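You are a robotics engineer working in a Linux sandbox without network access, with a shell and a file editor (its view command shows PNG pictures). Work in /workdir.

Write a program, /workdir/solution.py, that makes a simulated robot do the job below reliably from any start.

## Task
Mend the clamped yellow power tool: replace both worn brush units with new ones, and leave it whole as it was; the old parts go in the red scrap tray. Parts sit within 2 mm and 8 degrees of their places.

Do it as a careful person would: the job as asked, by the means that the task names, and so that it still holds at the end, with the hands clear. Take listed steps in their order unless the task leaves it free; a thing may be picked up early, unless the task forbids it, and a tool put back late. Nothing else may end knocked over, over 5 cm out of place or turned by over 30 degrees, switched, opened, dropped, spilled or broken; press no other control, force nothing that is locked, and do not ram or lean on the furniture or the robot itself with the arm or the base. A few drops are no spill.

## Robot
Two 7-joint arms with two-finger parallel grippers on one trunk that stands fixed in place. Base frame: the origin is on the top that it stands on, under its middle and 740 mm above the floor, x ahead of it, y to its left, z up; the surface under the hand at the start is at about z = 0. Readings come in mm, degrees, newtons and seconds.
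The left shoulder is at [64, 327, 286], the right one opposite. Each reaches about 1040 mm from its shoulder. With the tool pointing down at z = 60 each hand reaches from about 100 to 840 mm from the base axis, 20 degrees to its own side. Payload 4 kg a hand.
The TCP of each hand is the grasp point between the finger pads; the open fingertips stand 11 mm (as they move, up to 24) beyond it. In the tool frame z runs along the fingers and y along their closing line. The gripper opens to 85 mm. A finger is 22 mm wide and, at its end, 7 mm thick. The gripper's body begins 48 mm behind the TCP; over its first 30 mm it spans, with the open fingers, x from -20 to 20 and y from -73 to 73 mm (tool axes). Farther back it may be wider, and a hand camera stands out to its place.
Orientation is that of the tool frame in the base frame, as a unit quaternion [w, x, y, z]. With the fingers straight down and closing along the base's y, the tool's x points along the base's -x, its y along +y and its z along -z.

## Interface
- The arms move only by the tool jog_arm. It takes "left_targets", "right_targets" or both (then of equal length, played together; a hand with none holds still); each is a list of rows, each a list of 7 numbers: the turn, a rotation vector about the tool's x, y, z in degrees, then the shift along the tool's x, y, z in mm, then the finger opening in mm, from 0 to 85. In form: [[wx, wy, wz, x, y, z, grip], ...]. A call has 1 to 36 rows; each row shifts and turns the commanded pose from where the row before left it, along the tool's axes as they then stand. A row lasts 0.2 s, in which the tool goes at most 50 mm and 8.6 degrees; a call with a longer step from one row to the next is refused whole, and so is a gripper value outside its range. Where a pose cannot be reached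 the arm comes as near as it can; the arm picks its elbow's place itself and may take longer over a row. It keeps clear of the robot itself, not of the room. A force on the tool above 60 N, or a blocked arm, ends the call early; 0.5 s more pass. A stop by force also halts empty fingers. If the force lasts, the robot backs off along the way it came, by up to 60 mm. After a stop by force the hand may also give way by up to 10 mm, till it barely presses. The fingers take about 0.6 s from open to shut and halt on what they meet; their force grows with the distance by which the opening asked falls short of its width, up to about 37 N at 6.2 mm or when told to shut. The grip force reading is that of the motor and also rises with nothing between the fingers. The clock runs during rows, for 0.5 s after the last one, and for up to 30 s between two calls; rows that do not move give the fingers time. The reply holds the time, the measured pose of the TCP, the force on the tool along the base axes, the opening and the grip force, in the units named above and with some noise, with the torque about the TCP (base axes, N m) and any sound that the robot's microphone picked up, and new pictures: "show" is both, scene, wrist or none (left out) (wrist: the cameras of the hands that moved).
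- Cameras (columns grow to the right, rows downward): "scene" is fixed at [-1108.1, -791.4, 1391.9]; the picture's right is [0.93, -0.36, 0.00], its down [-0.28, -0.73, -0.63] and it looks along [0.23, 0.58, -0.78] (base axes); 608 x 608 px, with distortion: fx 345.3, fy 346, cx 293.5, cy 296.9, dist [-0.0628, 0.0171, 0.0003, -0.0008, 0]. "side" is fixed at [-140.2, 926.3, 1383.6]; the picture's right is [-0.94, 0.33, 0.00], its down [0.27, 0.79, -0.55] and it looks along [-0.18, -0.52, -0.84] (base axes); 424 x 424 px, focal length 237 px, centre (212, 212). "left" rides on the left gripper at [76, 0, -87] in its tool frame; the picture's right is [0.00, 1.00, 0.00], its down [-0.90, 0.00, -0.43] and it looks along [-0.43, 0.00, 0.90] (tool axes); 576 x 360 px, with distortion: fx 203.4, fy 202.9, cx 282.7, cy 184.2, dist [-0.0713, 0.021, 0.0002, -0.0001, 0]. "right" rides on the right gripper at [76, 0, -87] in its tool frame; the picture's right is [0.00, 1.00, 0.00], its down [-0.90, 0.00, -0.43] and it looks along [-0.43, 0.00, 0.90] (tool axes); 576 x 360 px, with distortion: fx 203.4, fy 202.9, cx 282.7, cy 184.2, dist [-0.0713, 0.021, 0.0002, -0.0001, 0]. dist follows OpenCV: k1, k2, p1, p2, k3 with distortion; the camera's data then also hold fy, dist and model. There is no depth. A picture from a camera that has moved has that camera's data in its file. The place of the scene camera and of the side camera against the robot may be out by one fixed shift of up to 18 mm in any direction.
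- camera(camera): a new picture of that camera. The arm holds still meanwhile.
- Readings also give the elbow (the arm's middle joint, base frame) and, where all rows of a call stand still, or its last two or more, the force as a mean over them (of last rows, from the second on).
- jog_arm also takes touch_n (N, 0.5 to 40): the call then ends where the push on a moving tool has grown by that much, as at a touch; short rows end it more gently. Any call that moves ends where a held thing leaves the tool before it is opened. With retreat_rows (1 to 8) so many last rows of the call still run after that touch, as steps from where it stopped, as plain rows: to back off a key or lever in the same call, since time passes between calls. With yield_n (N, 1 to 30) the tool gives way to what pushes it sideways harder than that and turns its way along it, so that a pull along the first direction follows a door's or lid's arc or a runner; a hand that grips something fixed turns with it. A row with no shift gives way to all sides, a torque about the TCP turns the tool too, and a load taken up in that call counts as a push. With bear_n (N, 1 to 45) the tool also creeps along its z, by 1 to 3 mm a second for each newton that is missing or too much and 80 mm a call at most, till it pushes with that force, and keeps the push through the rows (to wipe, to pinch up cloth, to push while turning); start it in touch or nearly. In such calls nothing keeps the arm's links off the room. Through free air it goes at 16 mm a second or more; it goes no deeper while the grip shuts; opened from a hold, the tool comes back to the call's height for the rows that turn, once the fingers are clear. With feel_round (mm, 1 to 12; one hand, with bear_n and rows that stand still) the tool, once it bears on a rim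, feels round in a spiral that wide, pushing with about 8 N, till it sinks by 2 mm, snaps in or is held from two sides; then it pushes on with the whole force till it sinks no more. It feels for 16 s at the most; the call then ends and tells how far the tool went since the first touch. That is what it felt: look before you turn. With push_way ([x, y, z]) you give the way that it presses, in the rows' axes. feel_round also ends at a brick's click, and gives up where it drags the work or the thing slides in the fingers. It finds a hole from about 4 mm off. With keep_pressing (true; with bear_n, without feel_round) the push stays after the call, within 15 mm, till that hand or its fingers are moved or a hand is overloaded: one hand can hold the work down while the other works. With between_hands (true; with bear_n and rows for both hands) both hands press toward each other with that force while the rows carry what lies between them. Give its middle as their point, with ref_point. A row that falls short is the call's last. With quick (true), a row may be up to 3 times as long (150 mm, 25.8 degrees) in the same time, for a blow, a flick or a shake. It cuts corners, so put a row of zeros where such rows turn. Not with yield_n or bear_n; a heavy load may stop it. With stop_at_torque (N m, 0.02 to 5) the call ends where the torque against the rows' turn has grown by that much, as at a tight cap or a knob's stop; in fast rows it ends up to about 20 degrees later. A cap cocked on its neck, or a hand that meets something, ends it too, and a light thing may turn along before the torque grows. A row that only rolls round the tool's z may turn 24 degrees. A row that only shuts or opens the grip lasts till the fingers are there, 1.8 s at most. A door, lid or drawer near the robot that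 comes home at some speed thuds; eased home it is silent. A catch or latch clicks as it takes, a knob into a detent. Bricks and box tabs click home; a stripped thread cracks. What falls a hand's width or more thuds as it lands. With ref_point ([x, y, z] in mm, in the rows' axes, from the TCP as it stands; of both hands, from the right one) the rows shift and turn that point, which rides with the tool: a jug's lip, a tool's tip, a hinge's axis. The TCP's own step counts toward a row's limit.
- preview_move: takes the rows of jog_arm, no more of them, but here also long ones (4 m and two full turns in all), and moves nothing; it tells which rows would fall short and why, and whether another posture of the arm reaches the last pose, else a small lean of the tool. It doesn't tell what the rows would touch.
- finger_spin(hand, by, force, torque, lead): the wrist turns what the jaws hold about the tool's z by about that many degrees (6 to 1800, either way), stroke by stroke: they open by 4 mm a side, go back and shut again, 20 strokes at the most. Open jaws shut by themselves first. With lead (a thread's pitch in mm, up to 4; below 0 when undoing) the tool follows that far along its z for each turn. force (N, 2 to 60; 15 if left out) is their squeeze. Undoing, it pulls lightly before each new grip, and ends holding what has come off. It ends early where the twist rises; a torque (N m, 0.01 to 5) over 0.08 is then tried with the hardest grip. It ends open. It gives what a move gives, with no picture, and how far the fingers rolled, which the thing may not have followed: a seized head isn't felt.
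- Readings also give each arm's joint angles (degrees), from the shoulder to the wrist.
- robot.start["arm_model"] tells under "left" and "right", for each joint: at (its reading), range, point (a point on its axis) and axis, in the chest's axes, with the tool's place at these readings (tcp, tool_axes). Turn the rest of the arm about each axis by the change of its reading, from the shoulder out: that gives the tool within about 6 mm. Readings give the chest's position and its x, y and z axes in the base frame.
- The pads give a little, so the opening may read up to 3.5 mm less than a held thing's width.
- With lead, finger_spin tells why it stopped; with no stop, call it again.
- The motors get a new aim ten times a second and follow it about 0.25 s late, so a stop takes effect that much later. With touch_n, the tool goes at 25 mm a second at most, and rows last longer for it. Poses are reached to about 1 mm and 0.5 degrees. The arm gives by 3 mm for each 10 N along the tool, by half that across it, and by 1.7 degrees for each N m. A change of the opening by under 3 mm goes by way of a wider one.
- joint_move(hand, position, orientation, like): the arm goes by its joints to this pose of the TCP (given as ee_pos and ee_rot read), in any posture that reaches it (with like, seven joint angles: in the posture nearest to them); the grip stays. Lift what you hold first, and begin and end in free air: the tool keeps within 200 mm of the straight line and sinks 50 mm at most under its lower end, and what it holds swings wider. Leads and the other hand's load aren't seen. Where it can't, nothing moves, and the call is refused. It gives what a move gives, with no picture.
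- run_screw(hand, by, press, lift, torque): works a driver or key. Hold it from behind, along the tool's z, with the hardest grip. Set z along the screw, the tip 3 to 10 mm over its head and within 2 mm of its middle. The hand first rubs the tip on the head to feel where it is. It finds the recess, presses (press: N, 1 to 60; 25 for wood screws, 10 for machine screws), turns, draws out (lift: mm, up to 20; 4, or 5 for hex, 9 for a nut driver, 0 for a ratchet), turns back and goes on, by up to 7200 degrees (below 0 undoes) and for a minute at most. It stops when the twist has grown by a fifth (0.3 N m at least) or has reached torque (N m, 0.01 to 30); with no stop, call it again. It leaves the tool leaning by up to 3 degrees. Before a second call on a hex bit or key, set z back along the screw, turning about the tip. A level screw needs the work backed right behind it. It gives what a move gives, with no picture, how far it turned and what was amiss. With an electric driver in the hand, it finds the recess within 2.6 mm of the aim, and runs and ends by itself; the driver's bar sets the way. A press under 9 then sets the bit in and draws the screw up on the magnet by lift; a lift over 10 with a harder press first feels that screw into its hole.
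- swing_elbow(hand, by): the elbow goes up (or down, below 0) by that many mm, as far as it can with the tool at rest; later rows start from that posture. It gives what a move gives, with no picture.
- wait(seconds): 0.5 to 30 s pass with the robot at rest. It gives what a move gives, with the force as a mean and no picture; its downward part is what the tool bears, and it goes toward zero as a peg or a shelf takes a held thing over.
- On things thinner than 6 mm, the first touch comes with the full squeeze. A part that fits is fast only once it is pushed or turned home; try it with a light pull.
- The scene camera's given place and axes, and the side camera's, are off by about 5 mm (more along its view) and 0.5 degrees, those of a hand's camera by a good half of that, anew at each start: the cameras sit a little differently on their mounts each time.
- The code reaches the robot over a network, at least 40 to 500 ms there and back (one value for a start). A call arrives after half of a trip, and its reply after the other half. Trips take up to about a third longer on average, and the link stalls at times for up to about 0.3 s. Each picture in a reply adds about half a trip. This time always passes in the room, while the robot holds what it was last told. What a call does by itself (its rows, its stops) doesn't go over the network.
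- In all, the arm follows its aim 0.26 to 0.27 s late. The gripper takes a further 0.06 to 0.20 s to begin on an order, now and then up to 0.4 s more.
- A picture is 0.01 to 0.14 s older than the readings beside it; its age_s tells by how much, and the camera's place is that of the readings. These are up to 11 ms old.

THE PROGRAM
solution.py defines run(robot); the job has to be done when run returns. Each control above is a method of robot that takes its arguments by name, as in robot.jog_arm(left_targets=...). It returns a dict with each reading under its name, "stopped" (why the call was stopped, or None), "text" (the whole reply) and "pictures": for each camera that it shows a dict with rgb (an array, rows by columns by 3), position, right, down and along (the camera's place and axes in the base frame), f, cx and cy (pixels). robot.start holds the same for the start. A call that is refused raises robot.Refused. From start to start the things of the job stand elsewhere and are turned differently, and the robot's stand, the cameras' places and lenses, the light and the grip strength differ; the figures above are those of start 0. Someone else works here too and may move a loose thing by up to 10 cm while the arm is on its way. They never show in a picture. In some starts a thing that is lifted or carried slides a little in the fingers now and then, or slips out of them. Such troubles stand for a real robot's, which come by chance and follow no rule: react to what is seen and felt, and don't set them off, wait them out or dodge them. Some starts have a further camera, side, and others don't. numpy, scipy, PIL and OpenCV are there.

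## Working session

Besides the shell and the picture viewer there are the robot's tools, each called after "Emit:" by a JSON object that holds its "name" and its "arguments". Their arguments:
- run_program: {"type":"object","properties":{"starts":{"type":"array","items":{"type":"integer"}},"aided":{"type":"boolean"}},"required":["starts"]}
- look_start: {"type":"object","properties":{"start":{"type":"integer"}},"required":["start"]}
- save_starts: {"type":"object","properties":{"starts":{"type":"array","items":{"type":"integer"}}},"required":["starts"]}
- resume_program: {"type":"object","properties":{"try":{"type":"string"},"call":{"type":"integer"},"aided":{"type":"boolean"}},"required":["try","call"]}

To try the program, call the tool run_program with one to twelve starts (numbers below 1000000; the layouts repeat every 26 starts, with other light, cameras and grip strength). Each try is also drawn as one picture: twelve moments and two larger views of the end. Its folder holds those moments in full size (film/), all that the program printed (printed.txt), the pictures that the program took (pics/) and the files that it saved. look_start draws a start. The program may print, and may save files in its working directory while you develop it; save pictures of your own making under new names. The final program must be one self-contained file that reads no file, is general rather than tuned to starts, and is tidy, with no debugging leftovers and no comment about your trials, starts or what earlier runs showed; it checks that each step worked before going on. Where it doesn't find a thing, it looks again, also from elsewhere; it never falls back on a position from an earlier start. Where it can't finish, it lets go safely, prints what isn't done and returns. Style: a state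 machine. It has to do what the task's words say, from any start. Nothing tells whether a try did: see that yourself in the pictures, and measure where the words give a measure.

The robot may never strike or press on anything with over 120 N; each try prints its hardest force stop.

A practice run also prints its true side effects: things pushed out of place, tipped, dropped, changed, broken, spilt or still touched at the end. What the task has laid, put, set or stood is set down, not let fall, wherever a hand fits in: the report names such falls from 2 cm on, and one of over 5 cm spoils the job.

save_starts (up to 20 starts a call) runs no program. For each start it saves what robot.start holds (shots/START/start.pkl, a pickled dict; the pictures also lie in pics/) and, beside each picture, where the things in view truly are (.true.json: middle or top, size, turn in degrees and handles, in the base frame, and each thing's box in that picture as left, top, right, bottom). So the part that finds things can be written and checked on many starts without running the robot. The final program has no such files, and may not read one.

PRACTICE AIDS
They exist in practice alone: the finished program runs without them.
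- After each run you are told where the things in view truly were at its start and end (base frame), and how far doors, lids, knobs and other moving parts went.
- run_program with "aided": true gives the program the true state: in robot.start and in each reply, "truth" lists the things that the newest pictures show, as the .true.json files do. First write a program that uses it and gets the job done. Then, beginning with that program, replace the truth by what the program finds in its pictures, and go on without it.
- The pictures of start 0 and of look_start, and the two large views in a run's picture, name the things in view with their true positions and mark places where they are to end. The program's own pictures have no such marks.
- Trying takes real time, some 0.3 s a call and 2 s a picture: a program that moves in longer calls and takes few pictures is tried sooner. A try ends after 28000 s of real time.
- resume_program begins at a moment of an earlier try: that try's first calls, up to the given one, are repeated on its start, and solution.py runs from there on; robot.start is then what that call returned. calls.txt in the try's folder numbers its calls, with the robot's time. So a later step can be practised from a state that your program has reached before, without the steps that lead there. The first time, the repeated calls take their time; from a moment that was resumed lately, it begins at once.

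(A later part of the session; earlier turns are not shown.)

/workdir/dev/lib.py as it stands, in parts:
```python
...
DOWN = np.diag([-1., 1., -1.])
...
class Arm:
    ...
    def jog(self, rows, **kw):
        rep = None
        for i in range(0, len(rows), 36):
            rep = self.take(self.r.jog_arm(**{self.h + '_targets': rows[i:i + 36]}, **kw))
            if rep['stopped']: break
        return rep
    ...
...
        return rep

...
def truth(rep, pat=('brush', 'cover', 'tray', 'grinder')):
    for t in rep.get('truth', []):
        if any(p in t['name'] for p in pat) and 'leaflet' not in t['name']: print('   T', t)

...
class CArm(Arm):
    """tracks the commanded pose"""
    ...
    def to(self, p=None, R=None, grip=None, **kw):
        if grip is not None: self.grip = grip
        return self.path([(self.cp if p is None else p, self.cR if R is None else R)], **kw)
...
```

```bash
cd /workdir; cat runs/013_start16/printed.txt | cut -c1-190
```

```text
path [ 23.5 187.   70. ] err [-0.5 -1.2  1. ] rot [ 0.34 -0.01  0.36] f [-0.2  0.6  0. ] tq [-0.01  0.01  0.  ] open 28.9 0.1 None []
path [ 23.5 187.   45. ] err [ 0.3 -0.7  1.4] rot [ 0.34 -0.01  0.25] f [ 0.7 -0.7 -0.2] tq [0.01 0.02 0.  ] open 28.9 0.0 None []
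path [ 23.5 187.   45. ] err [-0.9 -0.4  1.3] rot [ 0.34 -0.01  0.25] f [0.3 0.7 0.4] tq [ 0.02 -0.01 -0.01] open 28.9 0.1 None []
path [ 24.1 187.3  44.1] err [ 0.3 -0.1  0.9] rot [ 0.34 -0.01  0.25] f [ 0.4 -1.   0.2] tq [-0.02  0.    0.  ] open 28.9 0.1 None []
path [ 23.5 187.1  44.1] err [0.  0.6 1.2] rot [ 0.34 -0.01  0.25] f [ 0.3 -0.2 -0.7] tq [0.   0.   0.04] open 28.9 0.0 None []
path [ 23.5 186.7  43.9] err [0.3 0.2 1. ] rot [ 0.34 -0.01  0.25] f [-0.5 -0.6 -1.2] tq [-0.04  0.01  0.  ] open 28.9 0.0 None []
path [ 23.5 186.7  43.9] err [0.2 0.1 0.9] rot [ 0.34 -0.01  0.25] f [-0.5 -0.2  0.5] tq [-0.02  0.03 -0.06] open 15.9 28.7 None []
still [ 23.7 186.9  44.8] f [ 0.1 -0.1  1.1] tq [ 0.   -0.01  0.01] open 15.9 28.7
path [ 23.5 187.   60. ] err [0.9 0.1 1.6] rot [ 0.34 -0.01  0.25] f [ 0.3 -0.5  0.8] tq [ 0.   -0.04  0.02] open 15.9 28.2 None []
   T {'name': 'new brush unit', 'centre': [12.0, 144.0, 17.0], 'size': [16.0, 15.0, 25.0], 'yaw': -101.0, 'tilt': 0, 'foot_top_z': [4.0, 29.0]}
   T {'name': 'new brush unit', 'centre': [20.0, 187.0, 33.0], 'size': [16.0, 15.0, 25.0], 'yaw': -93.0, 'tilt': 1, 'foot_top_z': [21.0, 46.0]}
path [171.   16.5 130. ] err [2.  0.8 1.4] rot [0.11 0.   0.  ] f [ 0.4  0.5 -0.7] tq [-0.02  0.01 -0.02] open 15.9 29.0 None []
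path [171.   16.5 104. ] err [1.3 0.7 0.5] rot [ 0.   -0.11  0.  ] f [0.2 0.3 0.5] tq [-0.04  0.01  0.  ] open 15.9 28.2 None []
path [171.   16.5 104. ] err [1.5 0.7 0.7] rot [ 0.11 -0.11  0.  ] f [-0.2 -0.3 -0.3] tq [0.   0.01 0.  ] open 15.9 28.4 None []
path [170.   16.  103.5] err [0.8 0.5 0.8] rot [ 0.11 -0.11  0.  ] f [ 0.3 -0.7 -0.4] tq [ 0.02  0.01 -0.04] open 15.9 28.7 None []
path [170.2  16.  103.3] err [0.7 0.5 1. ] rot [ 0.11 -0.11  0.  ] f [-0.8 -0.9 -0.9] tq [ 0.   -0.02 -0.02] open 15.9 28.0 None []
   T {'name': 'new brush unit', 'centre': [167.0, 16.0, 76.0], 'size': [16.0, 15.0, 25.0], 'yaw': -90.0, 'tilt': 1, 'foot_top_z': [64.0, 89.0]}
--- offset 0 0
path [171.   16.5 100.5] err [1.2 0.5 1. ] rot [ 0.   -0.11  0.  ] f [-0.9  0.2 -0.9] tq [-0.02 -0.01  0.01] open 15.9 28.7 None []
path [170.2  16.2  99.8] err [ 1.2 -0.1  0.6] rot [ 0.   -0.11  0.  ] f [ 0.5 -0.7  1.1] tq [0.   0.01 0.01] open 15.9 28.6 None []
path [169.9  16.5  99.9] err [0.7 0.  0.5] rot [ 0.11 -0.11  0.  ] f [0.8 0.3 0. ] tq [-0.02  0.   -0.01] open 15.9 28.1 None []
path [170.2  16.5  99.9] err [0.9 0.9 0.3] rot [ 0.11 -0.11  0.  ] f [-0.9  0.5 -0.5] tq [-0.06  0.    0.  ] open 15.9 28.3 None []
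path [170.2  16.5  91.9] err [1.1 0.3 6.3] rot [ 0.11 -0.11  0.  ] f [1.2 0.1 0.2] tq [-0.02 -0.02 -0.01] open 15.9 28.9 stopped in row 8 (right hand): the force on the tool changed by as mu
still [170.9  17.2  98.5] f [ 2.2 -0.6  0.3] tq [-0.01 -0.07 -0.04] open 15.9 28.5
path [171.   16.5 102.5] err [-0.8  0.3 -0.5] rot [0. 0. 0.] f [-0.3 -0.5 -0.2] tq [-0.03  0.01 -0.01] open 15.9 28.2 None []
--- offset 0 1
path [171.   17.5 100.5] err [-0.4  0.3  0.4] rot [-0.11  0.   -0.  ] f [ 0.  -1.4 -1. ] tq [ 0.01 -0.03 -0.01] open 15.9 28.6 None []
path [171.3  17.3 100.2] err [-0.6  0.4  0.9] rot [0. 0. 0.] f [ 0.4 -0.6 -0.4] tq [0.03 0.01 0.  ] open 15.9 28.6 None []
path [171.5  17.2  99.8] err [-0.8  0.4  0. ] rot [-0.11  0.   -0.  ] f [ 0.1  0.1 -0.7] tq [ 0.   -0.02  0.  ] open 15.9 29.0 None []
path [171.7  17.2 100.3] err [-0.9  0.5 -0.2] rot [0. 0. 0.] f [ 1.3  0.2 -0.1] tq [0.   0.02 0.04] open 15.9 28.5 None []
path [171.7  17.2  92.3] err [-0.1  0.5  5.5] rot [0. 0. 0.] f [1.3 0.  0.5] tq [-0.03  0.   -0.05] open 15.9 29.0 stopped in row 6 (right hand): the force on the tool changed by as much as 
still [171.2  18.1  98.1] f [ 2.  -1.2  0.7] tq [ 0.01 -0.06 -0.03] open 15.9 28.0
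path [171.   17.5 102.5] err [-1.   1.   0.5] rot [0. 0. 0.] f [ 0.9 -0.1 -0.1] tq [-0.01  0.03  0.04] open 15.9 28.3 None []
--- offset 0 -1
path [171.   15.5 100.5] err [-0.7 -0.1  0.5] rot [-0.11  0.   -0.  ] f [ 0.5 -0.2  0.3] tq [-0.03  0.02  0.01] open 15.9 28.5 None []
path [171.5  15.6 100.2] err [0.2 0.  0.6] rot [0. 0. 0.] f [-0.3 -0.3 -0.2] tq [ 0.02 -0.03  0.02] open 15.9 28.6 None []
path [171.   15.5  99.9] err [-0.8 -0.2  0.8] rot [0. 0. 0.] f [-1.3 -0.5  0.2] tq [0.02 0.   0.01] open 15.9 28.8 None []
path [171.6  15.6  99.8] err [-1.4 -0.3  0.8] rot [0. 0. 0.] f [ 0.2  0.  -1.4] tq [0.01 0.02 0.01] open 15.9 28.6 None []
path [171.6  15.6  91.8] err [-0.7 -0.4  6.8] rot [0. 0. 0.] f [-0.1  0.   0.4] tq [0.01 0.01 0.  ] open 15.9 29.1 stopped in row 3 (right hand): the force on the tool changed by as much as 
still [171.   15.2  98.6] f [ 0.5 -0.7  0.9] tq [ 0.02  0.03 -0.04] open 15.9 28.5
path [171.   15.5 102.5] err [ 1.1  0.1 -0.6] rot [0. 0. 0.] f [-0.1  0.1  0.2] tq [ 0.01 -0.02  0.02] open 15.9 28.0 None []
--- offset 0 2
path [171.   18.5 100.5] err [0.4 0.4 0.2] rot [-0.11  0.   -0.  ] f [ 0.6 -0.5  0.6] tq [0.01 0.02 0.01] open 15.9 27.9 None []
path [170.7  18.2 100.4] err [0.8 0.6 0.6] rot [0. 0. 0.] f [-0.5 -0.4  0.9] tq [-0.01  0.    0.01] open 15.9 28.4 None []
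path [170.4  18.  100. ] err [0.5 1.4 1.2] rot [0. 0. 0.] f [ 0.1  0.1 -1. ] tq [0.01 0.01 0.02] open 15.9 28.1 None []
path [170.4  17.4  99.5] err [-0.2  0.9  1.5] rot [0. 0. 0.] f [ 0.4  0.4 -0.8] tq [ 0.01  0.02 -0.05] open 15.9 28.3 None []
path [170.4  17.4  91.5] err [1.3 0.2 6.2] rot [-0.11 -0.11 -0.  ] f [ 0.6  0.9 -0.1] tq [ 0.01 -0.01  0.  ] open 15.9 28.6 stopped in row 7 (right hand): the force on the tool changed by as
still [171.5  17.9  98. ] f [-0.2  0.1  0. ] tq [ 0.03 -0.01 -0.04] open 15.9 28.5
path [171.   18.5 102.5] err [-0.1  0.8 -0.1] rot [0.11 0.11 0.  ] f [-0.1  0.2 -0.5] tq [0.02 0.04 0.  ] open 15.9 28.3 None []
--- offset 0 -2
path [171.   14.5 100.5] err [0.1 0.3 0.6] rot [0.11 0.11 0.  ] f [ 0.1 -0.1  0.9] tq [-0.01  0.02  0.02] open 15.9 28.3 None []
path [170.9  14.3 100.1] err [-0.2  0.7 -0.3] rot [0.   0.11 0.  ] f [ 0.2  0.7 -0.3] tq [ 0.01 -0.01  0.  ] open 15.9 29.0 None []
path [171.1  13.9 100.6] err [-0.5  0.8  0.7] rot [0.11 0.11 0.  ] f [0.1 0.3 0.3] tq [-0.02 -0.05  0.03] open 15.9 28.7 None []
path [171.4  13.8 100. ] err [-1.2  0.2  1.4] rot [0.11 0.11 0.  ] f [-0.1  0.5  0.2] tq [-0.01 -0.01 -0.02] open 15.9 28.1 None []
path [171.4  13.8  92. ] err [-0.9  0.5  6.7] rot [0.11 0.11 0.  ] f [ 0.1 -0.1  1. ] tq [0.   0.02 0.  ] open 15.9 28.5 stopped in row 5 (right hand): the force on the tool changed by as mu
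still [170.5  14.3  98.7] f [ 0.6 -0.1  0.2] tq [ 0.04  0.04 -0.02] open 15.9 28.6
path [171.   14.5 102.5] err [-0.7 -0.5 -0.1] rot [0. 0. 0.] f [0.6 0.3 0.6] tq [0.   0.04 0.03] open 15.9 28.3 None []
--- offset 1 0
path [172.   16.5 100.5] err [-0.1 -0.2 -0.6] rot [-0.11  0.   -0.  ] f [0.3 0.5 0. ] tq [-0.01 -0.03  0.  ] open 15.9 27.9 None []
path [172.1  16.6 100.9] err [ 0.9 -0.8  0.1] rot [0. 0. 0.] f [ 0.2 -0.1 -0.8] tq [ 0.   -0.03  0.01] open 15.9 28.2 None []
path [171.4  17.1 100.6] err [ 0.3 -0.6  0.2] rot [0. 0. 0.] f [ 0.4 -0.7 -0.3] tq [ 0.   -0.01 -0.02] open 15.9 28.4 None []
path [171.6  17.1 100.4] err [ 0.1 -0.7  0.4] rot [0. 0. 0.] f [0. 0. 0.] tq [-0.02  0.01 -0.03] open 15.9 28.8 None []
path [171.6  17.1  92.4] err [ 0.2 -0.5 -0.6] rot [ 0.11 -0.11  0.  ] f [0.4 1.5 0.2] tq [ 0.06 -0.05 -0.01] open 15.9 28.4 None []
still [171.8  16.6  91.8] f [ 1.2  2.1 -0.5] tq [ 0.09 -0.03 -0.02] open 15.9 28.1
path [172.   16.5 102.5] err [ 0.4 -1.2  0. ] rot [0. 0. 0.] f [0.1 0.  0. ] tq [-0.01  0.02 -0.03] open 15.9 28.5 None []
--- offset -1 0
path [170.   16.5 100.5] err [ 0.3 -1.  -0.4] rot [-0.11  0.   -0.  ] f [ 0.2  0.2 -0.7] tq [-0.01  0.02 -0.03] open 15.9 28.5 None []
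path [169.8  17.2 100.8] err [ 0.3 -0.2 -1. ] rot [-0.11  0.   -0.  ] f [ 0.   0.4 -0.2] tq [-0.03 -0.04 -0.02] open 15.9 28.6 None []
path [169.7  16.8 101.3] err [ 0.2 -0.1 -0.6] rot [0. 0. 0.] f [-0.5 -0.5 -0.4] tq [0.01 0.01 0.  ] open 15.9 28.7 None []
path [169.7  16.8  93.3] err [ 0.2 -0.4  5.6] rot [0. 0. 0.] f [-0.3 -0.5  0.4] tq [0.03 0.02 0.03] open 15.9 28.3 stopped in row 5 (right hand): the force on the tool changed by as much as 
still [169.9  16.3  98.9] f [-0.5 -0.1  0.7] tq [-0.01  0.02  0.02] open 15.9 28.2
path [170.   16.5 102.5] err [-0.1  0.2  1.2] rot [0. 0. 0.] f [ 0.8 -0.3 -0.1] tq [ 0.03  0.   -0.01] open 15.9 28.1 None []
--- offset 2 0
path [173.   16.5 100.5] err [ 0.4 -0.5  0.6] rot [0. 0. 0.] f [0.4 0.  0.1] tq [ 0.   -0.02  0.03] open 15.9 28.5 None []
path [172.7  16.8 100.1] err [-0.4 -0.8  0. ] rot [-0.11  0.   -0.  ] f [ 0.6 -0.2 -0.3] tq [ 0.01  0.01 -0.01] open 15.9 28.1 None []
path [173.2  17.1 100.4] err [-0.2  0.3  0.9] rot [0. 0. 0.] f [ 0.  -0.6  0. ] tq [0.03 0.   0.  ] open 15.9 28.8 None []
path [173.2  16.5  99.8] err [-0.4  0.6 -0.1] rot [-0.11  0.   -0.  ] f [-0.6 -0.1  0.1] tq [ 0.03 -0.03  0.02] open 15.9 28.1 None []
path [173.2  16.5  91.8] err [-0.1  0.3  3.9] rot [0. 0. 0.] f [-0.5  0.9  0.6] tq [0.01 0.   0.  ] open 15.9 28.0 stopped in row 8 (right hand): the force on the tool changed by as much as 
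still [173.1  16.8  95.7] f [-0.3  0.6 -0.5] tq [ 0.04 -0.01 -0.01] open 15.9 28.5
path [173.   16.5 102.5] err [-0.5  0.7  0.5] rot [0. 0. 0.] f [-0.1  0.2 -1.9] tq [ 0.    0.   -0.04] open 15.9 27.7 None []
--- offset -2 0
path [169.   16.5 100.5] err [0.5 0.7 0.8] rot [-0.11  0.   -0.  ] f [ 0.  -0.5  0.7] tq [-0.03  0.   -0.02] open 15.9 28.0 None []
path [168.6  16.   99.9] err [0.8 1.  0.2] rot [-0.11  0.   -0.  ] f [ 0.  -1.  -0.3] tq [-0.01  0.02 -0.03] open 15.9 28.2 None []
path [168.3  15.7 100.2] err [ 0.6  0.4 -0. ] rot [0. 0. 0.] f [ 0.6 -0.2 -0.5] tq [0.04 0.   0.01] open 15.9 28.1 None []
path [168.4  15.9 100.4] err [ 0.5  0.4 -0.2] rot [0. 0. 0.] f [ 0.1  0.6 -0.6] tq [ 0.01 -0.02  0.02] open 15.9 28.5 None []
path [168.4  15.9  92.4] err [ 0.6 -0.6  6.5] rot [-0.11  0.   -0.  ] f [ 0.2 -0.5  0.7] tq [0.   0.   0.01] open 15.9 27.9 stopped in row 6 (right hand): the force on the tool changed by as
still [169.   15.4  99. ] f [-0.9 -0.9  0.3] tq [-0.07  0.01 -0.02] open 15.9 28.4
path [169.   16.5 102.5] err [0.6 0.4 0.4] rot [ 0.11 -0.    0.  ] f [ 0.  -0.1 -0.2] tq [ 0.01 -0.03  0.  ] open 15.9 28.3 None []
   T {'name': 'new brush unit', 'centre': [166.0, 17.0, 74.0], 'size': [16.0, 15.0, 25.0], 'yaw': -90.0, 'tilt': 1, 'foot_top_z': [62.0, 87.0]}
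```

```bash
cd /workdir; tail -3 runs/013_start16/calls.txt; cat > dev/e9.py <<'EOF'
def run(robot):
    r = CArm(robot, 'right'); r.grip = 5; r.cR = DOWN
    for dx, dy in [(0, 0), (0, 1.5), (0, -1.5), (1.5, 0), (-1.5, 0), (2, 2), (-2, -2), (-2, 2), (2, -2)]:
        print('--- offset', dx, dy)
        p = np.array([171.9 + dx, 16.5 + dy, 100.5])
        r.to(p, step=1); print(r.p)
        t0 = r.rep['time']
        rep = r.jog([[0, 0, 0, 0, 0, 0, 5]] * 4, bear_n=10, feel_round=4)
        print(rep['time'] - t0, r.p, r.f, r.tq, r.opening, rep['stopped'], [l for l in rep['text'].split('\n') if not l.startswith(('left', 'right', 'chest', 'time'))])
        r.still(3); truth(robot.camera(camera='right'), ['new brush'])
        r.cp = r.p.copy()
        r.to(r.cp + [0, 0, 102.5 - r.cp[2]], step=2)
        r.cp = r.p.copy()
EOF
cat dev/lib.py dev/e9.py > solution.py
```

```text
223 252.2 s jog_arm
224 253.4 s jog_arm
225 253.4 s camera
```

Emit:
{"name": "resume_program", "arguments": {"try": "013_start16", "call": 224, "aided": true}}

```text
start 16: the program ran to its end; ended at 392 s after 45 calls; force stops 0; side effects: tail cover is still touched; new unit is still touched; picture: runs/014_start16/film.png
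truly, at the start (base frame, mm): tail cover middle [151.0, 5.0, 68.0], turned -90.0 degrees; scrap tray top [31.0, -210.0, 4.0], turned -93.0 degrees; grinder leaflet middle [492.0, 189.0, 133.0], turned -92.0 degrees; loose mains plug middle [427.0, -160.0, 12.0], turned -90.0 degrees; black mains lead middle [377.0, -194.0, 8.0]
truly, at the end (base frame, mm): new brush unit middle [169.0, 16.0, 75.0], turned -91.0 degrees; tail cover middle [329.0, 482.0, 321.0], turned -90.0 degrees; worn brush unit middle [47.0, -218.0, 17.0], turned -90.0 degrees; worn brush unit middle [13.0, -221.0, 17.0], turned 89.0 degrees; scrap tray top [31.0, -210.0, 4.0], turned -93.0 degrees; spares tray middle [17.0, 166.0, 4.0], turned -97.0 degrees; red scrap tray middle [31.0, -210.0, 11.0], turned -93.0 degrees; black mains lead middle [377.0, -194.0, 8.0]; grinder leaflet middle [492.0, 189.0, 133.0], turned -92.0 degrees; stator middle [208.0, 645.0, 33.0], turned -90.0 degrees; fan cowl middle [96.0, 525.0, 21.0], turned -90.0 degrees; motor leaflet middle [435.0, 830.0, 133.0], turned -90.0 degrees
 ] open 16.2 28.3 None []
[170.8  15.2  99.7]
18.0 [172.4  16.   85.7] [1.3 0.7 4.7] [-0.02 -0.03  0.03] 16.2 None ['the right tool went since the first touch: [1.4, -0.2, -0.5]', 'stops so far: 1, the hardest at 60 N']
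still [172.4  16.   85.7] f [1.9 0.7 6.2] tq [-0.04 -0.03  0.01] open 16.2 27.9
   T {'name': 'new brush unit', 'centre': [168.0, 17.0, 59.0], 'size': [16.0, 15.0, 25.0], 'yaw': -90.0, 'tilt': 1, 'foot_top_z': [46.0, 71.0]}
path [172.4  16.  102.5] err [ 0.8 -0.8 -0.6] rot [1.15 1.37 0.  ] f [ 0.1 -0.5  0. ] tq [ 0.01 -0.04  0.  ] open 16.2 28.6 None []
--- offset -2 2
path [169.9  18.5 100.5] err [-0.6  0.  -2.1] rot [1.15 1.37 0.  ] f [ 0.7 -0.1 -0.4] tq [ 0.01 -0.01  0.05] open 16.2 28.1 None []
[169.3  18.5  98.4]
7.699999999999989 [172.8  16.   85.7] [-0.4  0.7  0.7] [ 0.   -0.03  0.  ] 16.2 stopped in row 4 (right hand): it sank and bears again, or is held from two sides; the commanded pose is now the measured one ['the right tool went since the first touch: [3.6, -2.8, -12.0]', 'stops so far: 1, the hardest at 60 N', 'stopped in row 4 (right hand): it sank and bears again, or is held from two sides; the commanded pose is now the measured one']
still [172.9  16.1  85.7] f [ 0.4 -0.3  0. ] tq [ 0.02  0.01 -0.01] open 16.2 28.8
   T {'name': 'new brush unit', 'centre': [168.0, 17.0, 59.0], 'size': [16.0, 15.0, 25.0], 'yaw': -90.0, 'tilt': 1, 'foot_top_z': [46.0, 71.0]}
path [172.9  16.1 102.5] err [ 0.7 -0.5 -0.1] rot [ 1.26  1.72 -0.11] f [ 0.2 -0.5 -0.2] tq [-0.03  0.03  0.  ] open 16.2 28.5 None []
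--- offset 2 -2
path [173.9  14.5 100.5] err [ 0.  -0.4  0.1] rot [ 1.15  1.72 -0.11] f [ 0.1  0.7 -0.3] tq [ 0.01  0.02 -0.03] open 16.2 28.3 None []
[173.9  14.1 100.6]
9.5 [171.8  15.7  85.9] [0.4 1.  1.5] [ 0.03 -0.03 -0.01] 16.2 stopped in row 4 (right hand): it sank and bears again, or is held from two sides; the commanded pose is now the measured one ['the right tool went since the first touch: [-1.2, -0.1, 0.3]', 'stops so far: 1, the hardest at 60 N', 'stopped in row 4 (right hand): it sank and bears again, or is held from two sides; the commanded pose is now the measured one']
still [171.8  15.7  85.9] f [0.8 0.7 0.3] tq [ 0.   -0.02  0.01] open 16.2 28.3
   T {'name': 'new brush unit', 'centre': [168.0, 17.0, 59.0], 'size': [16.0, 15.0, 25.0], 'yaw': -91.0, 'tilt': 2, 'foot_top_z': [46.0, 72.0]}
path [171.8  15.7 102.5] err [ 1.  -0.2 -0.3] rot [ 1.6   0.57 -0.57] f [-0.3  0.   0.4] tq [-0.02  0.02  0.  ] open 16.2 28.5 None []
```

```bash
cd /workdir; cat runs/014_start16/printed.txt | cut -c1-500
```

```text
--- offset 0 0
path [171.9  16.5 100.5] err [-2.8  1.7  0.5] rot [ 0.69 -0.23 -0.11] f [ 0.6  0.  -0.2] tq [0.   0.   0.01] open 16.2 28.7 None []
[169.1  18.2 101. ]
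6.0 [171.4  16.4  86.4] [0.7 0.3 1.2] [0.   0.01 0.01] 16.2 stopped in row 4 (right hand): it sank and bears again, or is held from two sides; the commanded pose is now the measured one ['the right tool went since the first touch: [2.0, -2.3, -12.0]', 'stops so far: 1, the hardest at 60 N', 'stopped in row 4 (right hand): it sank and bears again, or is held from two sides; the commanded pose is now the measured one']
still [171.4  16.6  86.5] f [ 0.1 -0.2  1. ] tq [ 0.01  0.   -0.02] open 16.2 28.3
   T {'name': 'new brush unit', 'centre': [168.0, 17.0, 59.0], 'size': [16.0, 15.0, 25.0], 'yaw': -90.0, 'tilt': 1, 'foot_top_z': [46.0, 71.0]}
path [171.4  16.6 102.5] err [ 0.4 -0.7  0. ] rot [ 0.57 -0.57  0.  ] f [-0.5  0.4  0.3] tq [-0.01  0.01  0.  ] open 16.2 28.3 None []
--- offset 0 1.5
path [171.9  18.  100.5] err [-0.3  0.3 -0.3] rot [ 0.57 -0.46  0.11] f [-0.1  0.4  0.1] tq [0.   0.   0.01] open 16.2 28.3 None []
[171.6  18.3 100.2]
3.7999999999999545 [172.8  17.1  86.4] [-0.5  0.3  1.2] [-0.02  0.03  0.  ] 16.2 stopped in row 4 (right hand): it sank and bears again, or is held from two sides; the commanded pose is now the measured one ['the right tool went since the first touch: [0.9, -0.9, -11.2]', 'stops so far: 1, the hardest at 60 N', 'stopped in row 4 (right hand): it sank and bears again, or is held from two sides; the commanded pose is now the measured one']
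still [172.8  17.2  86.4] f [-0.7 -0.9  1.2] tq [0.   0.03 0.02] open 16.2 28.5
   T {'name': 'new brush unit', 'centre': [169.0, 17.0, 59.0], 'size': [16.0, 15.0, 25.0], 'yaw': -90.0, 'tilt': 0, 'foot_top_z': [46.0, 71.0]}
path [172.8  17.2 102.5] err [ 0.6 -0.6  0.1] rot [0.46 0.23 0.11] f [ 0.  -0.9  0.3] tq [-0.02 -0.03 -0.03] open 16.2 28.2 None []
--- offset 0 -1.5
path [171.9  15.  100.5] err [-0.4  0.4 -0.9] rot [0.34 0.11 0.11] f [ 0.2  0.  -0.1] tq [-0.03  0.    0.03] open 16.2 28.6 None []
[171.5  15.4  99.6]
8.100000000000023 [172.9  17.3  86.4] [0.3 0.2 2.2] [-0.01  0.    0.  ] 16.2 stopped in row 4 (right hand): it sank and bears again, or is held from two sides; the commanded pose is now the measured one ['the right tool went since the first touch: [1.1, 1.1, 0.1]', 'stops so far: 1, the hardest at 60 N', 'stopped in row 4 (right hand): it sank and bears again, or is held from two sides; the commanded pose is now the measured one']
still [173.   17.6  86.4] f [ 0.6 -0.6  0.5] tq [-0.01  0.    0.02] open 16.2 28.7
   T {'name': 'new brush unit', 'centre': [169.0, 17.0, 59.0], 'size': [16.0, 15.0, 25.0], 'yaw': -90.0, 'tilt': 1, 'foot_top_z': [46.0, 71.0]}
path [173.   17.6 102.5] err [ 0.7 -0.2  0.2] rot [-0.34  0.92  0.34] f [-0.1 -0.3  0.3] tq [-0.02  0.   -0.03] open 16.2 27.9 None []
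--- offset 1.5 0
path [173.4  16.5 100.5] err [-0.3  0.   1.1] rot [-0.34  0.92  0.34] f [ 0.4 -0.3 -0.7] tq [ 0.01 -0.01  0.02] open 16.2 28.5 None []
[173.1  16.5 101.6]
18.399999999999977 [172.2  18.3  86. ] [  5.4 -10.8   9.9] [-0.24 -0.09  0.02] 16.2 None ['the right tool went since the first touch: [-0.3, 1.2, -0.3]', 'stops so far: 1, the hardest at 60 N']
still [172.2  18.3  86. ] f [  5.4 -10.6   8.9] tq [-0.22 -0.06 -0.02] open 16.2 28.2
   T {'name': 'new brush unit', 'centre': [168.0, 18.0, 59.0], 'size': [16.0, 15.0, 25.0], 'yaw': -90.0, 'tilt': 1, 'foot_top_z': [46.0, 71.0]}
path [172.2  18.3 102.5] err [-0.7  0.5 -6.4] rot [-1.49  0.57 -0.11] f [ 3.2 -8.1 -1.9] tq [-0.31 -0.13  0.06] open 16.2 28.4 None []
--- offset -1.5 0
path [170.4  16.5 100.5] err [-1.1  6.   3.6] rot [-0.34  0.92 -0.11] f [-0.3 -0.3 -0.1] tq [ 0.   -0.01  0.03] open 16.2 28.5 None []
[169.3  22.5 104.1]
8.300000000000011 [171.5  16.4  86.2] [-1.9  0.6  1.1] [0.03 0.04 0.01] 16.2 stopped in row 4 (right hand): it sank and bears again, or is held from two sides; the commanded pose is now the measured one ['the right tool went since the first touch: [2.4, -5.6, -12.1]', 'stops so far: 1, the hardest at 60 N', 'stopped in row 4 (right hand): it sank and bears again, or is held from two sides; the commanded pose is now the measured one']
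still [171.5  16.4  86.2] f [-0.3  0.3 -0.6] tq [ 0.    0.04 -0.05] open 16.2 28.5
   T {'name': 'new brush unit', 'centre': [168.0, 17.0, 59.0], 'size': [16.0, 15.0, 25.0], 'yaw': -90.0, 'tilt': 4, 'foot_top_z': [46.0, 72.0]}
path [171.5  16.4 102.5] err [0.6 0.6 0.7] rot [0.11 0.8  0.11] f [-0.1 -0.1 -0.3] tq [-0.01  0.    0.01] open 16.2 28.4 None []
--- offset 2 2
path [173.9  18.5 100.5] err [ 0.3 -0.3 -0.2] rot [0.11 0.8  0.  ] f [-0.9 -0.6 -1.2] tq [-0.01 -0.02 -0.01] open 16.2 29.2 None []
[174.2  18.2 100.3]
8.099999999999966 [171.1  16.5  86.4] [-0.5  0.5 -0.1] [-0.02  0.03 -0.01] 16.2 stopped in row 4 (right hand): it sank and bears again, or is held from two sides; the commanded pose is now the measured one ['the right tool went since the first touch: [-2.8, -2.1, -11.2]', 'stops so far: 1, the hardest at 60 N', 'stopped in row 4 (right hand): it sank and bears again, or is held from two sides; the commanded pose is now the measured one']
still [171.1  16.5  86.4] f [0.7 0.5 0.3] tq [-0.04  0.01  0.03] open 16.2 28.9
   T {'name': 'new brush unit', 'centre': [168.0, 17.0, 59.0], 'size': [16.0, 15.0, 25.0], 'yaw': -90.0, 'tilt': 5, 'foot_top_z': [46.0, 72.0]}
path [171.1  16.5 102.5] err [-0.4 -1.1  1.1] rot [0.57 0.23 0.23] f [-0.6  0.2  0.8] tq [0.   0.02 0.  ] open 16.2 28.3 None []
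--- offset -2 -2
path [169.9  14.5 100.5] err [ 0.9  0.7 -0.8] rot [0.46 0.34 0.23] f [0.  0.6 0.3] tq [-0.02  0.04  0.  ] open 16.2 28.3 None []
[170.8  15.2  99.7]
18.0 [172.4  16.   85.7] [1.3 0.7 4.7] [-0.02 -0.03  0.03] 16.2 None ['the right tool went since the first touch: [1.4, -0.2, -0.5]', 'stops so far: 1, the hardest at 60 N']
still [172.4  16.   85.7] f [1.9 0.7 6.2] tq [-0.04 -0.03  0.01] open 16.2 27.9
   T {'name': 'new brush unit', 'centre': [168.0, 17.0, 59.0], 'size': [16.0, 15.0, 25.0], 'yaw': -90.0, 'tilt': 1, 'foot_top_z': [46.0, 71.0]}
path [172.4  16.  102.5] err [ 0.8 -0.8 -0.6] rot [1.15 1.37 0.  ] f [ 0.1 -0.5  0. ] tq [ 0.01 -0.04  0.  ] open 16.2 28.6 None []
--- offset -2 2
path [169.9  18.5 100.5] err [-0.6  0.  -2.1] rot [1.15 1.37 0.  ] f [ 0.7 -0.1 -0.4] tq [ 0.01 -0.01  0.05] open 16.2 28.1 None []
[169.3  18.5  98.4]
7.699999999999989 [172.8  16.   85.7] [-0.4  0.7  0.7] [ 0.   -0.03  0.  ] 16.2 stopped in row 4 (right hand): it sank and bears again, or is held from two sides; the commanded pose is now the measured one ['the right tool went since the first touch: [3.6, -2.8, -12.0]', 'stops so far: 1, the hardest at 60 N', 'stopped in row 4 (right hand): it sank and bears again, or is held from two sides; the commanded pose is now the measured one']
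still [172.9  16.1  85.7] f [ 0.4 -0.3  0. ] tq [ 0.02  0.01 -0.01] open 16.2 28.8
   T {'name': 'new brush unit', 'centre': [168.0, 17.0, 59.0], 'size': [16.0, 15.0, 25.0], 'yaw': -90.0, 'tilt': 1, 'foot_top_z': [46.0, 71.0]}
path [172.9  16.1 102.5] err [ 0.7 -0.5 -0.1] rot [ 1.26  1.72 -0.11] f [ 0.2 -0.5 -0.2] tq [-0.03  0.03  0.  ] open 16.2 28.5 None []
--- offset 2 -2
path [173.9  14.5 100.5] err [ 0.  -0.4  0.1] rot [ 1.15  1.72 -0.11] f [ 0.1  0.7 -0.3] tq [ 0.01  0.02 -0.03] open 16.2 28.3 None []
[173.9  14.1 100.6]
9.5 [171.8  15.7  85.9] [0.4 1.  1.5] [ 0.03 -0.03 -0.01] 16.2 stopped in row 4 (right hand): it sank and bears again, or is held from two sides; the commanded pose is now the measured one ['the right tool went since the first touch: [-1.2, -0.1, 0.3]', 'stops so far: 1, the hardest at 60 N', 'stopped in row 4 (right hand): it sank and bears again, or is held from two sides; the commanded pose is now the measured one']
still [171.8  15.7  85.9] f [0.8 0.7 0.3] tq [ 0.   -0.02  0.01] open 16.2 28.3
   T {'name': 'new brush unit', 'centre': [168.0, 17.0, 59.0], 'size': [16.0, 15.0, 25.0], 'yaw': -91.0, 'tilt': 2, 'foot_top_z': [46.0, 72.0]}
path [171.8  15.7 102.5] err [ 1.  -0.2 -0.3] rot [ 1.6   0.57 -0.57] f [-0.3  0.   0.4] tq [-0.02  0.02  0.  ] open 16.2 28.5 None []
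```

```bash
cd /workdir; ls; ls dev runs; cat dev/lib.py; cat dev/geo.py
```

```text
dev
pics
runs
shots
solution.py
start0
dev:
ba.py
e1.py
e2.py
e3.py
e4.py
e5.py
e6.py
e7.py
e8.py
e9.py
geo.py
kin.py
lib.py
mont.py
o1.py

runs:
002_start1
004_start16
005_start16
006_start16
007_start16
008_start16
009_start16
010_start16
011_start16
012_start16
013_start16
014_start16
import numpy as np, time, pickle
from scipy.spatial.transform import Rotation as Rot
import cv2

def quat_R(q):
    return Rot.from_quat([q[1], q[2], q[3], q[0]]).as_matrix()
def R_quat(R):
    x, y, z, w = Rot.from_matrix(R).as_quat()
    return [float(w), float(x), float(y), float(z)]
def rz(a): return Rot.from_euler('z', a, degrees=True).as_matrix()
def ry(a): return Rot.from_euler('y', a, degrees=True).as_matrix()
def rx(a): return Rot.from_euler('x', a, degrees=True).as_matrix()
DOWN = np.diag([-1., 1., -1.])
CAM_P = np.array([76., 0, -87.])
CAM_R = np.array([[0, 1, 0], [-0.903, 0, -0.43], [-0.43, 0, 0.903]]).T

class Arm:
    def __init__(self, robot, hand):
        self.r = robot; self.h = hand
        self.take(robot.start)
        self.grip = min(85., max(0., self.opening))
    def take(self, rep):
        self.rep = rep
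        self.p = np.array(rep[self.h + '_ee_pos'], float)
        self.R = quat_R(rep[self.h + '_ee_rot'])
        self.f = np.array(rep[self.h + '_force'], float)
        self.tq = np.array(rep[self.h + '_wrist_torque'], float)
        self.opening = rep[self.h + '_opening']
        self.gf = rep[self.h + '_grasp_force']
        self.q = rep[self.h + '_joint angles']
        return rep
    def rows(self, p0, R0, p1, R1, grip, step=40., turn=8.):
        rv = Rot.from_matrix(R0.T @ R1).as_rotvec(degrees=True)
        n = int(max(1, np.ceil(np.linalg.norm(p1 - p0) / step), np.ceil(np.linalg.norm(rv) / turn)))
        out = []; R = R0
        for i in range(n):
            d = R.T @ (p1 - p0) / n
            out.append([*map(float, rv / n), *map(float, d), float(grip)])
            R = R @ Rot.from_rotvec(rv / n, degrees=True).as_matrix()
        return out
    def jog(self, rows, **kw):
        rep = None
        for i in range(0, len(rows), 36):
            rep = self.take(self.r.jog_arm(**{self.h + '_targets': rows[i:i + 36]}, **kw))
            if rep['stopped']: break
        return rep
    def go(self, p=None, R=None, grip=None, step=40., turn=8., **kw):
        p = self.p if p is None else np.array(p, float)
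        R = self.R if R is None else R
        if grip is not None: self.grip = grip
        rep = self.jog(self.rows(self.p, self.R, p, R, self.grip, step, turn), **kw)
        e = np.degrees(np.linalg.norm(Rot.from_matrix(self.R.T @ R).as_rotvec()))
        print('go', np.round(p, 1), 'err', np.round(self.p - p, 2), 'rot %.2f' % e, 'f', self.f, 'open', self.opening, self.gf, 'q', self.q, rep['stopped'])
        return rep
    def look(self, name=None):
        return self.r.camera(camera=self.h)['pictures'][self.h]
    def still(self, n=2, **kw):
        rep = self.jog([[0, 0, 0, 0, 0, 0, float(self.grip)]] * n, **kw)
        print('still', self.p, 'f', self.f, 'tq', self.tq, 'open', self.opening, self.gf)
        return rep

def cam_pose(eye, target, right):
    """tool pose that puts the camera at eye, looking at target"""
    a = np.array(target, float) - eye; a /= np.linalg.norm(a)
    r = np.array(right, float); r -= a * (r @ a); r /= np.linalg.norm(r)
    C = np.stack([r, np.cross(a, r), a], 1)
    R = C @ CAM_R.T
    u, _, v = np.linalg.svd(R); R = u @ v
    return np.array(eye, float) - R @ CAM_P, R

def tool(yaw): return rz(yaw) @ DOWN
def truth(rep, pat=('brush', 'cover', 'tray', 'grinder')):
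    for t in rep.get('truth', []):
        if any(p in t['name'] for p in pat) and 'leaflet' not in t['name']: print('   T', t)

def preview(a, pts):
    rows = []; p, R = a.p, a.R
    for q, S in pts:
        q = np.array(q, float)
        rv = Rot.from_matrix(R.T @ S).as_rotvec(degrees=True)
        rows.append([*map(float, rv), *map(float, R.T @ (q - p)), float(a.grip)]); p, R = q, S
    rep = a.r.preview_move(**{a.h + '_targets': rows})
    print('preview', a.h, [np.round(q).tolist() for q, S in pts], '\n    ', rep['text'])

class CArm(Arm):
    """tracks the commanded pose"""
    def __init__(self, robot, hand):
        super().__init__(robot, hand)
        self.cp, self.cR = self.p.copy(), self.R.copy()
    def path(self, poses, **kw):
        rows = []
        for p, R in poses:
            p = np.array(p, float)
            rows += self.rows(self.cp, self.cR, p, R, self.grip, kw.get('step', 40.), kw.get('turn', 8.))
            self.cp, self.cR = p, R
        kw.pop('step', None); kw.pop('turn', None)
        rep = self.jog(rows, **kw)
        e = Rot.from_matrix(self.R @ self.cR.T).as_rotvec(degrees=True)
        print('path', np.round(self.cp, 1), 'err', np.round(self.p - self.cp, 1), 'rot', np.round(e, 2), 'f', self.f, 'tq', self.tq, 'open', self.opening, self.gf, rep['stopped'], heard(rep))
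        if rep['stopped']: self.cp, self.cR = self.p.copy(), self.R.copy()
        return rep
    def to(self, p=None, R=None, grip=None, **kw):
        if grip is not None: self.grip = grip
        return self.path([(self.cp if p is None else p, self.cR if R is None else R)], **kw)
    def fine(self, p, R=None, n=4, tol=0.4):
        p = np.array(p, float)
        self.to(p, R)
        for i in range(n):
            e = p - self.p
            if np.linalg.norm(e) < tol: break
            self.to(self.cp + 0.7 * e)
def heard(rep):
    return [l for l in rep['text'].split('\n') if l.startswith('heard')]
import numpy as np, json, cv2
from PIL import Image
def load(path):
    d=json.load(open(path.replace('.png','.json')))
    d['rgb']=np.array(Image.open(path).convert('RGB'))
    return d
def camRt(c):
    R=np.array([c['right'],c['down'],c['along']],float)
    u,_,v=np.linalg.svd(R)
    return u@v, np.array(c['position'],float)
def project(c,P):
    R,t=camRt(c)
    Q=(np.asarray(P,float)-t)@R.T
    x=Q[...,0]/Q[...,2]; y=Q[...,1]/Q[...,2]
    k1,k2,p1,p2,k3=c.get('dist',[0]*5)
    r2=x*x+y*y; s=1+k1*r2+k2*r2*r2+k3*r2**3
    xd=x*s+2*p1*x*y+p2*(r2+2*x*x); yd=y*s+p1*(r2+2*y*y)+2*p2*x*y
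    return np.stack([c['f']*xd+c['cx'],c.get('fy',c['f'])*yd+c['cy']],-1)
def ray(c,uv):
    R,t=camRt(c)
    K=np.array([[c['f'],0,c['cx']],[0,c.get('fy',c['f']),c['cy']],[0,0,1]])
    p=cv2.undistortPointsIter(np.asarray(uv,float).reshape(-1,1,2),K,np.array(c.get('dist',[0.]*5),float),None,None,(cv2.TERM_CRITERIA_COUNT,30,0)).reshape(-1,2)
    d=np.c_[p,np.ones(len(p))]@R
    return t,d/np.linalg.norm(d,axis=1)[:,None]
def onplane(c,uv,z):
    t,d=ray(c,uv)
    return t+d*((z-t[2])/d[:,2])[:,None]
def ortho(c,xr,yr,z,res):
    """picture with x up, y left"""
    xs=np.arange(xr[1],xr[0],-res); ys=np.arange(yr[1],yr[0],-res)
    X,Y=np.meshgrid(xs,ys,indexing='ij')
    uv=project(c,np.stack([X,Y,np.full_like(X,z,dtype=float)],-1)).astype(np.float32)
    return cv2.remap(c['rgb'],uv[...,0],uv[...,1],cv2.INTER_CUBIC)
def grid(im,xr,yr,res,step):
    im=im.copy()
    for x in np.arange(np.ceil(xr[0]/step)*step,xr[1],step):
        r=int(round((xr[1]-x)/res)); cv2.line(im,(0,r),(12,r),(0,255,255),1); cv2.putText(im,'%g'%x,(14,r+4),0,0.4,(0,255,255),1)
        for y in np.arange(np.ceil(yr[0]/step)*step,yr[1],step):
            cv2.circle(im,(int(round((yr[1]-y)/res)),r),1,(0,255,255),-1)
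    for y in np.arange(np.ceil(yr[0]/step)*step,yr[1],step):
        cc=int(round((yr[1]-y)/res)); cv2.line(im,(cc,0),(cc,12),(0,255,255),1); cv2.putText(im,'%g'%y,(cc-10,26),0,0.4,(0,255,255),1)
    return im
```

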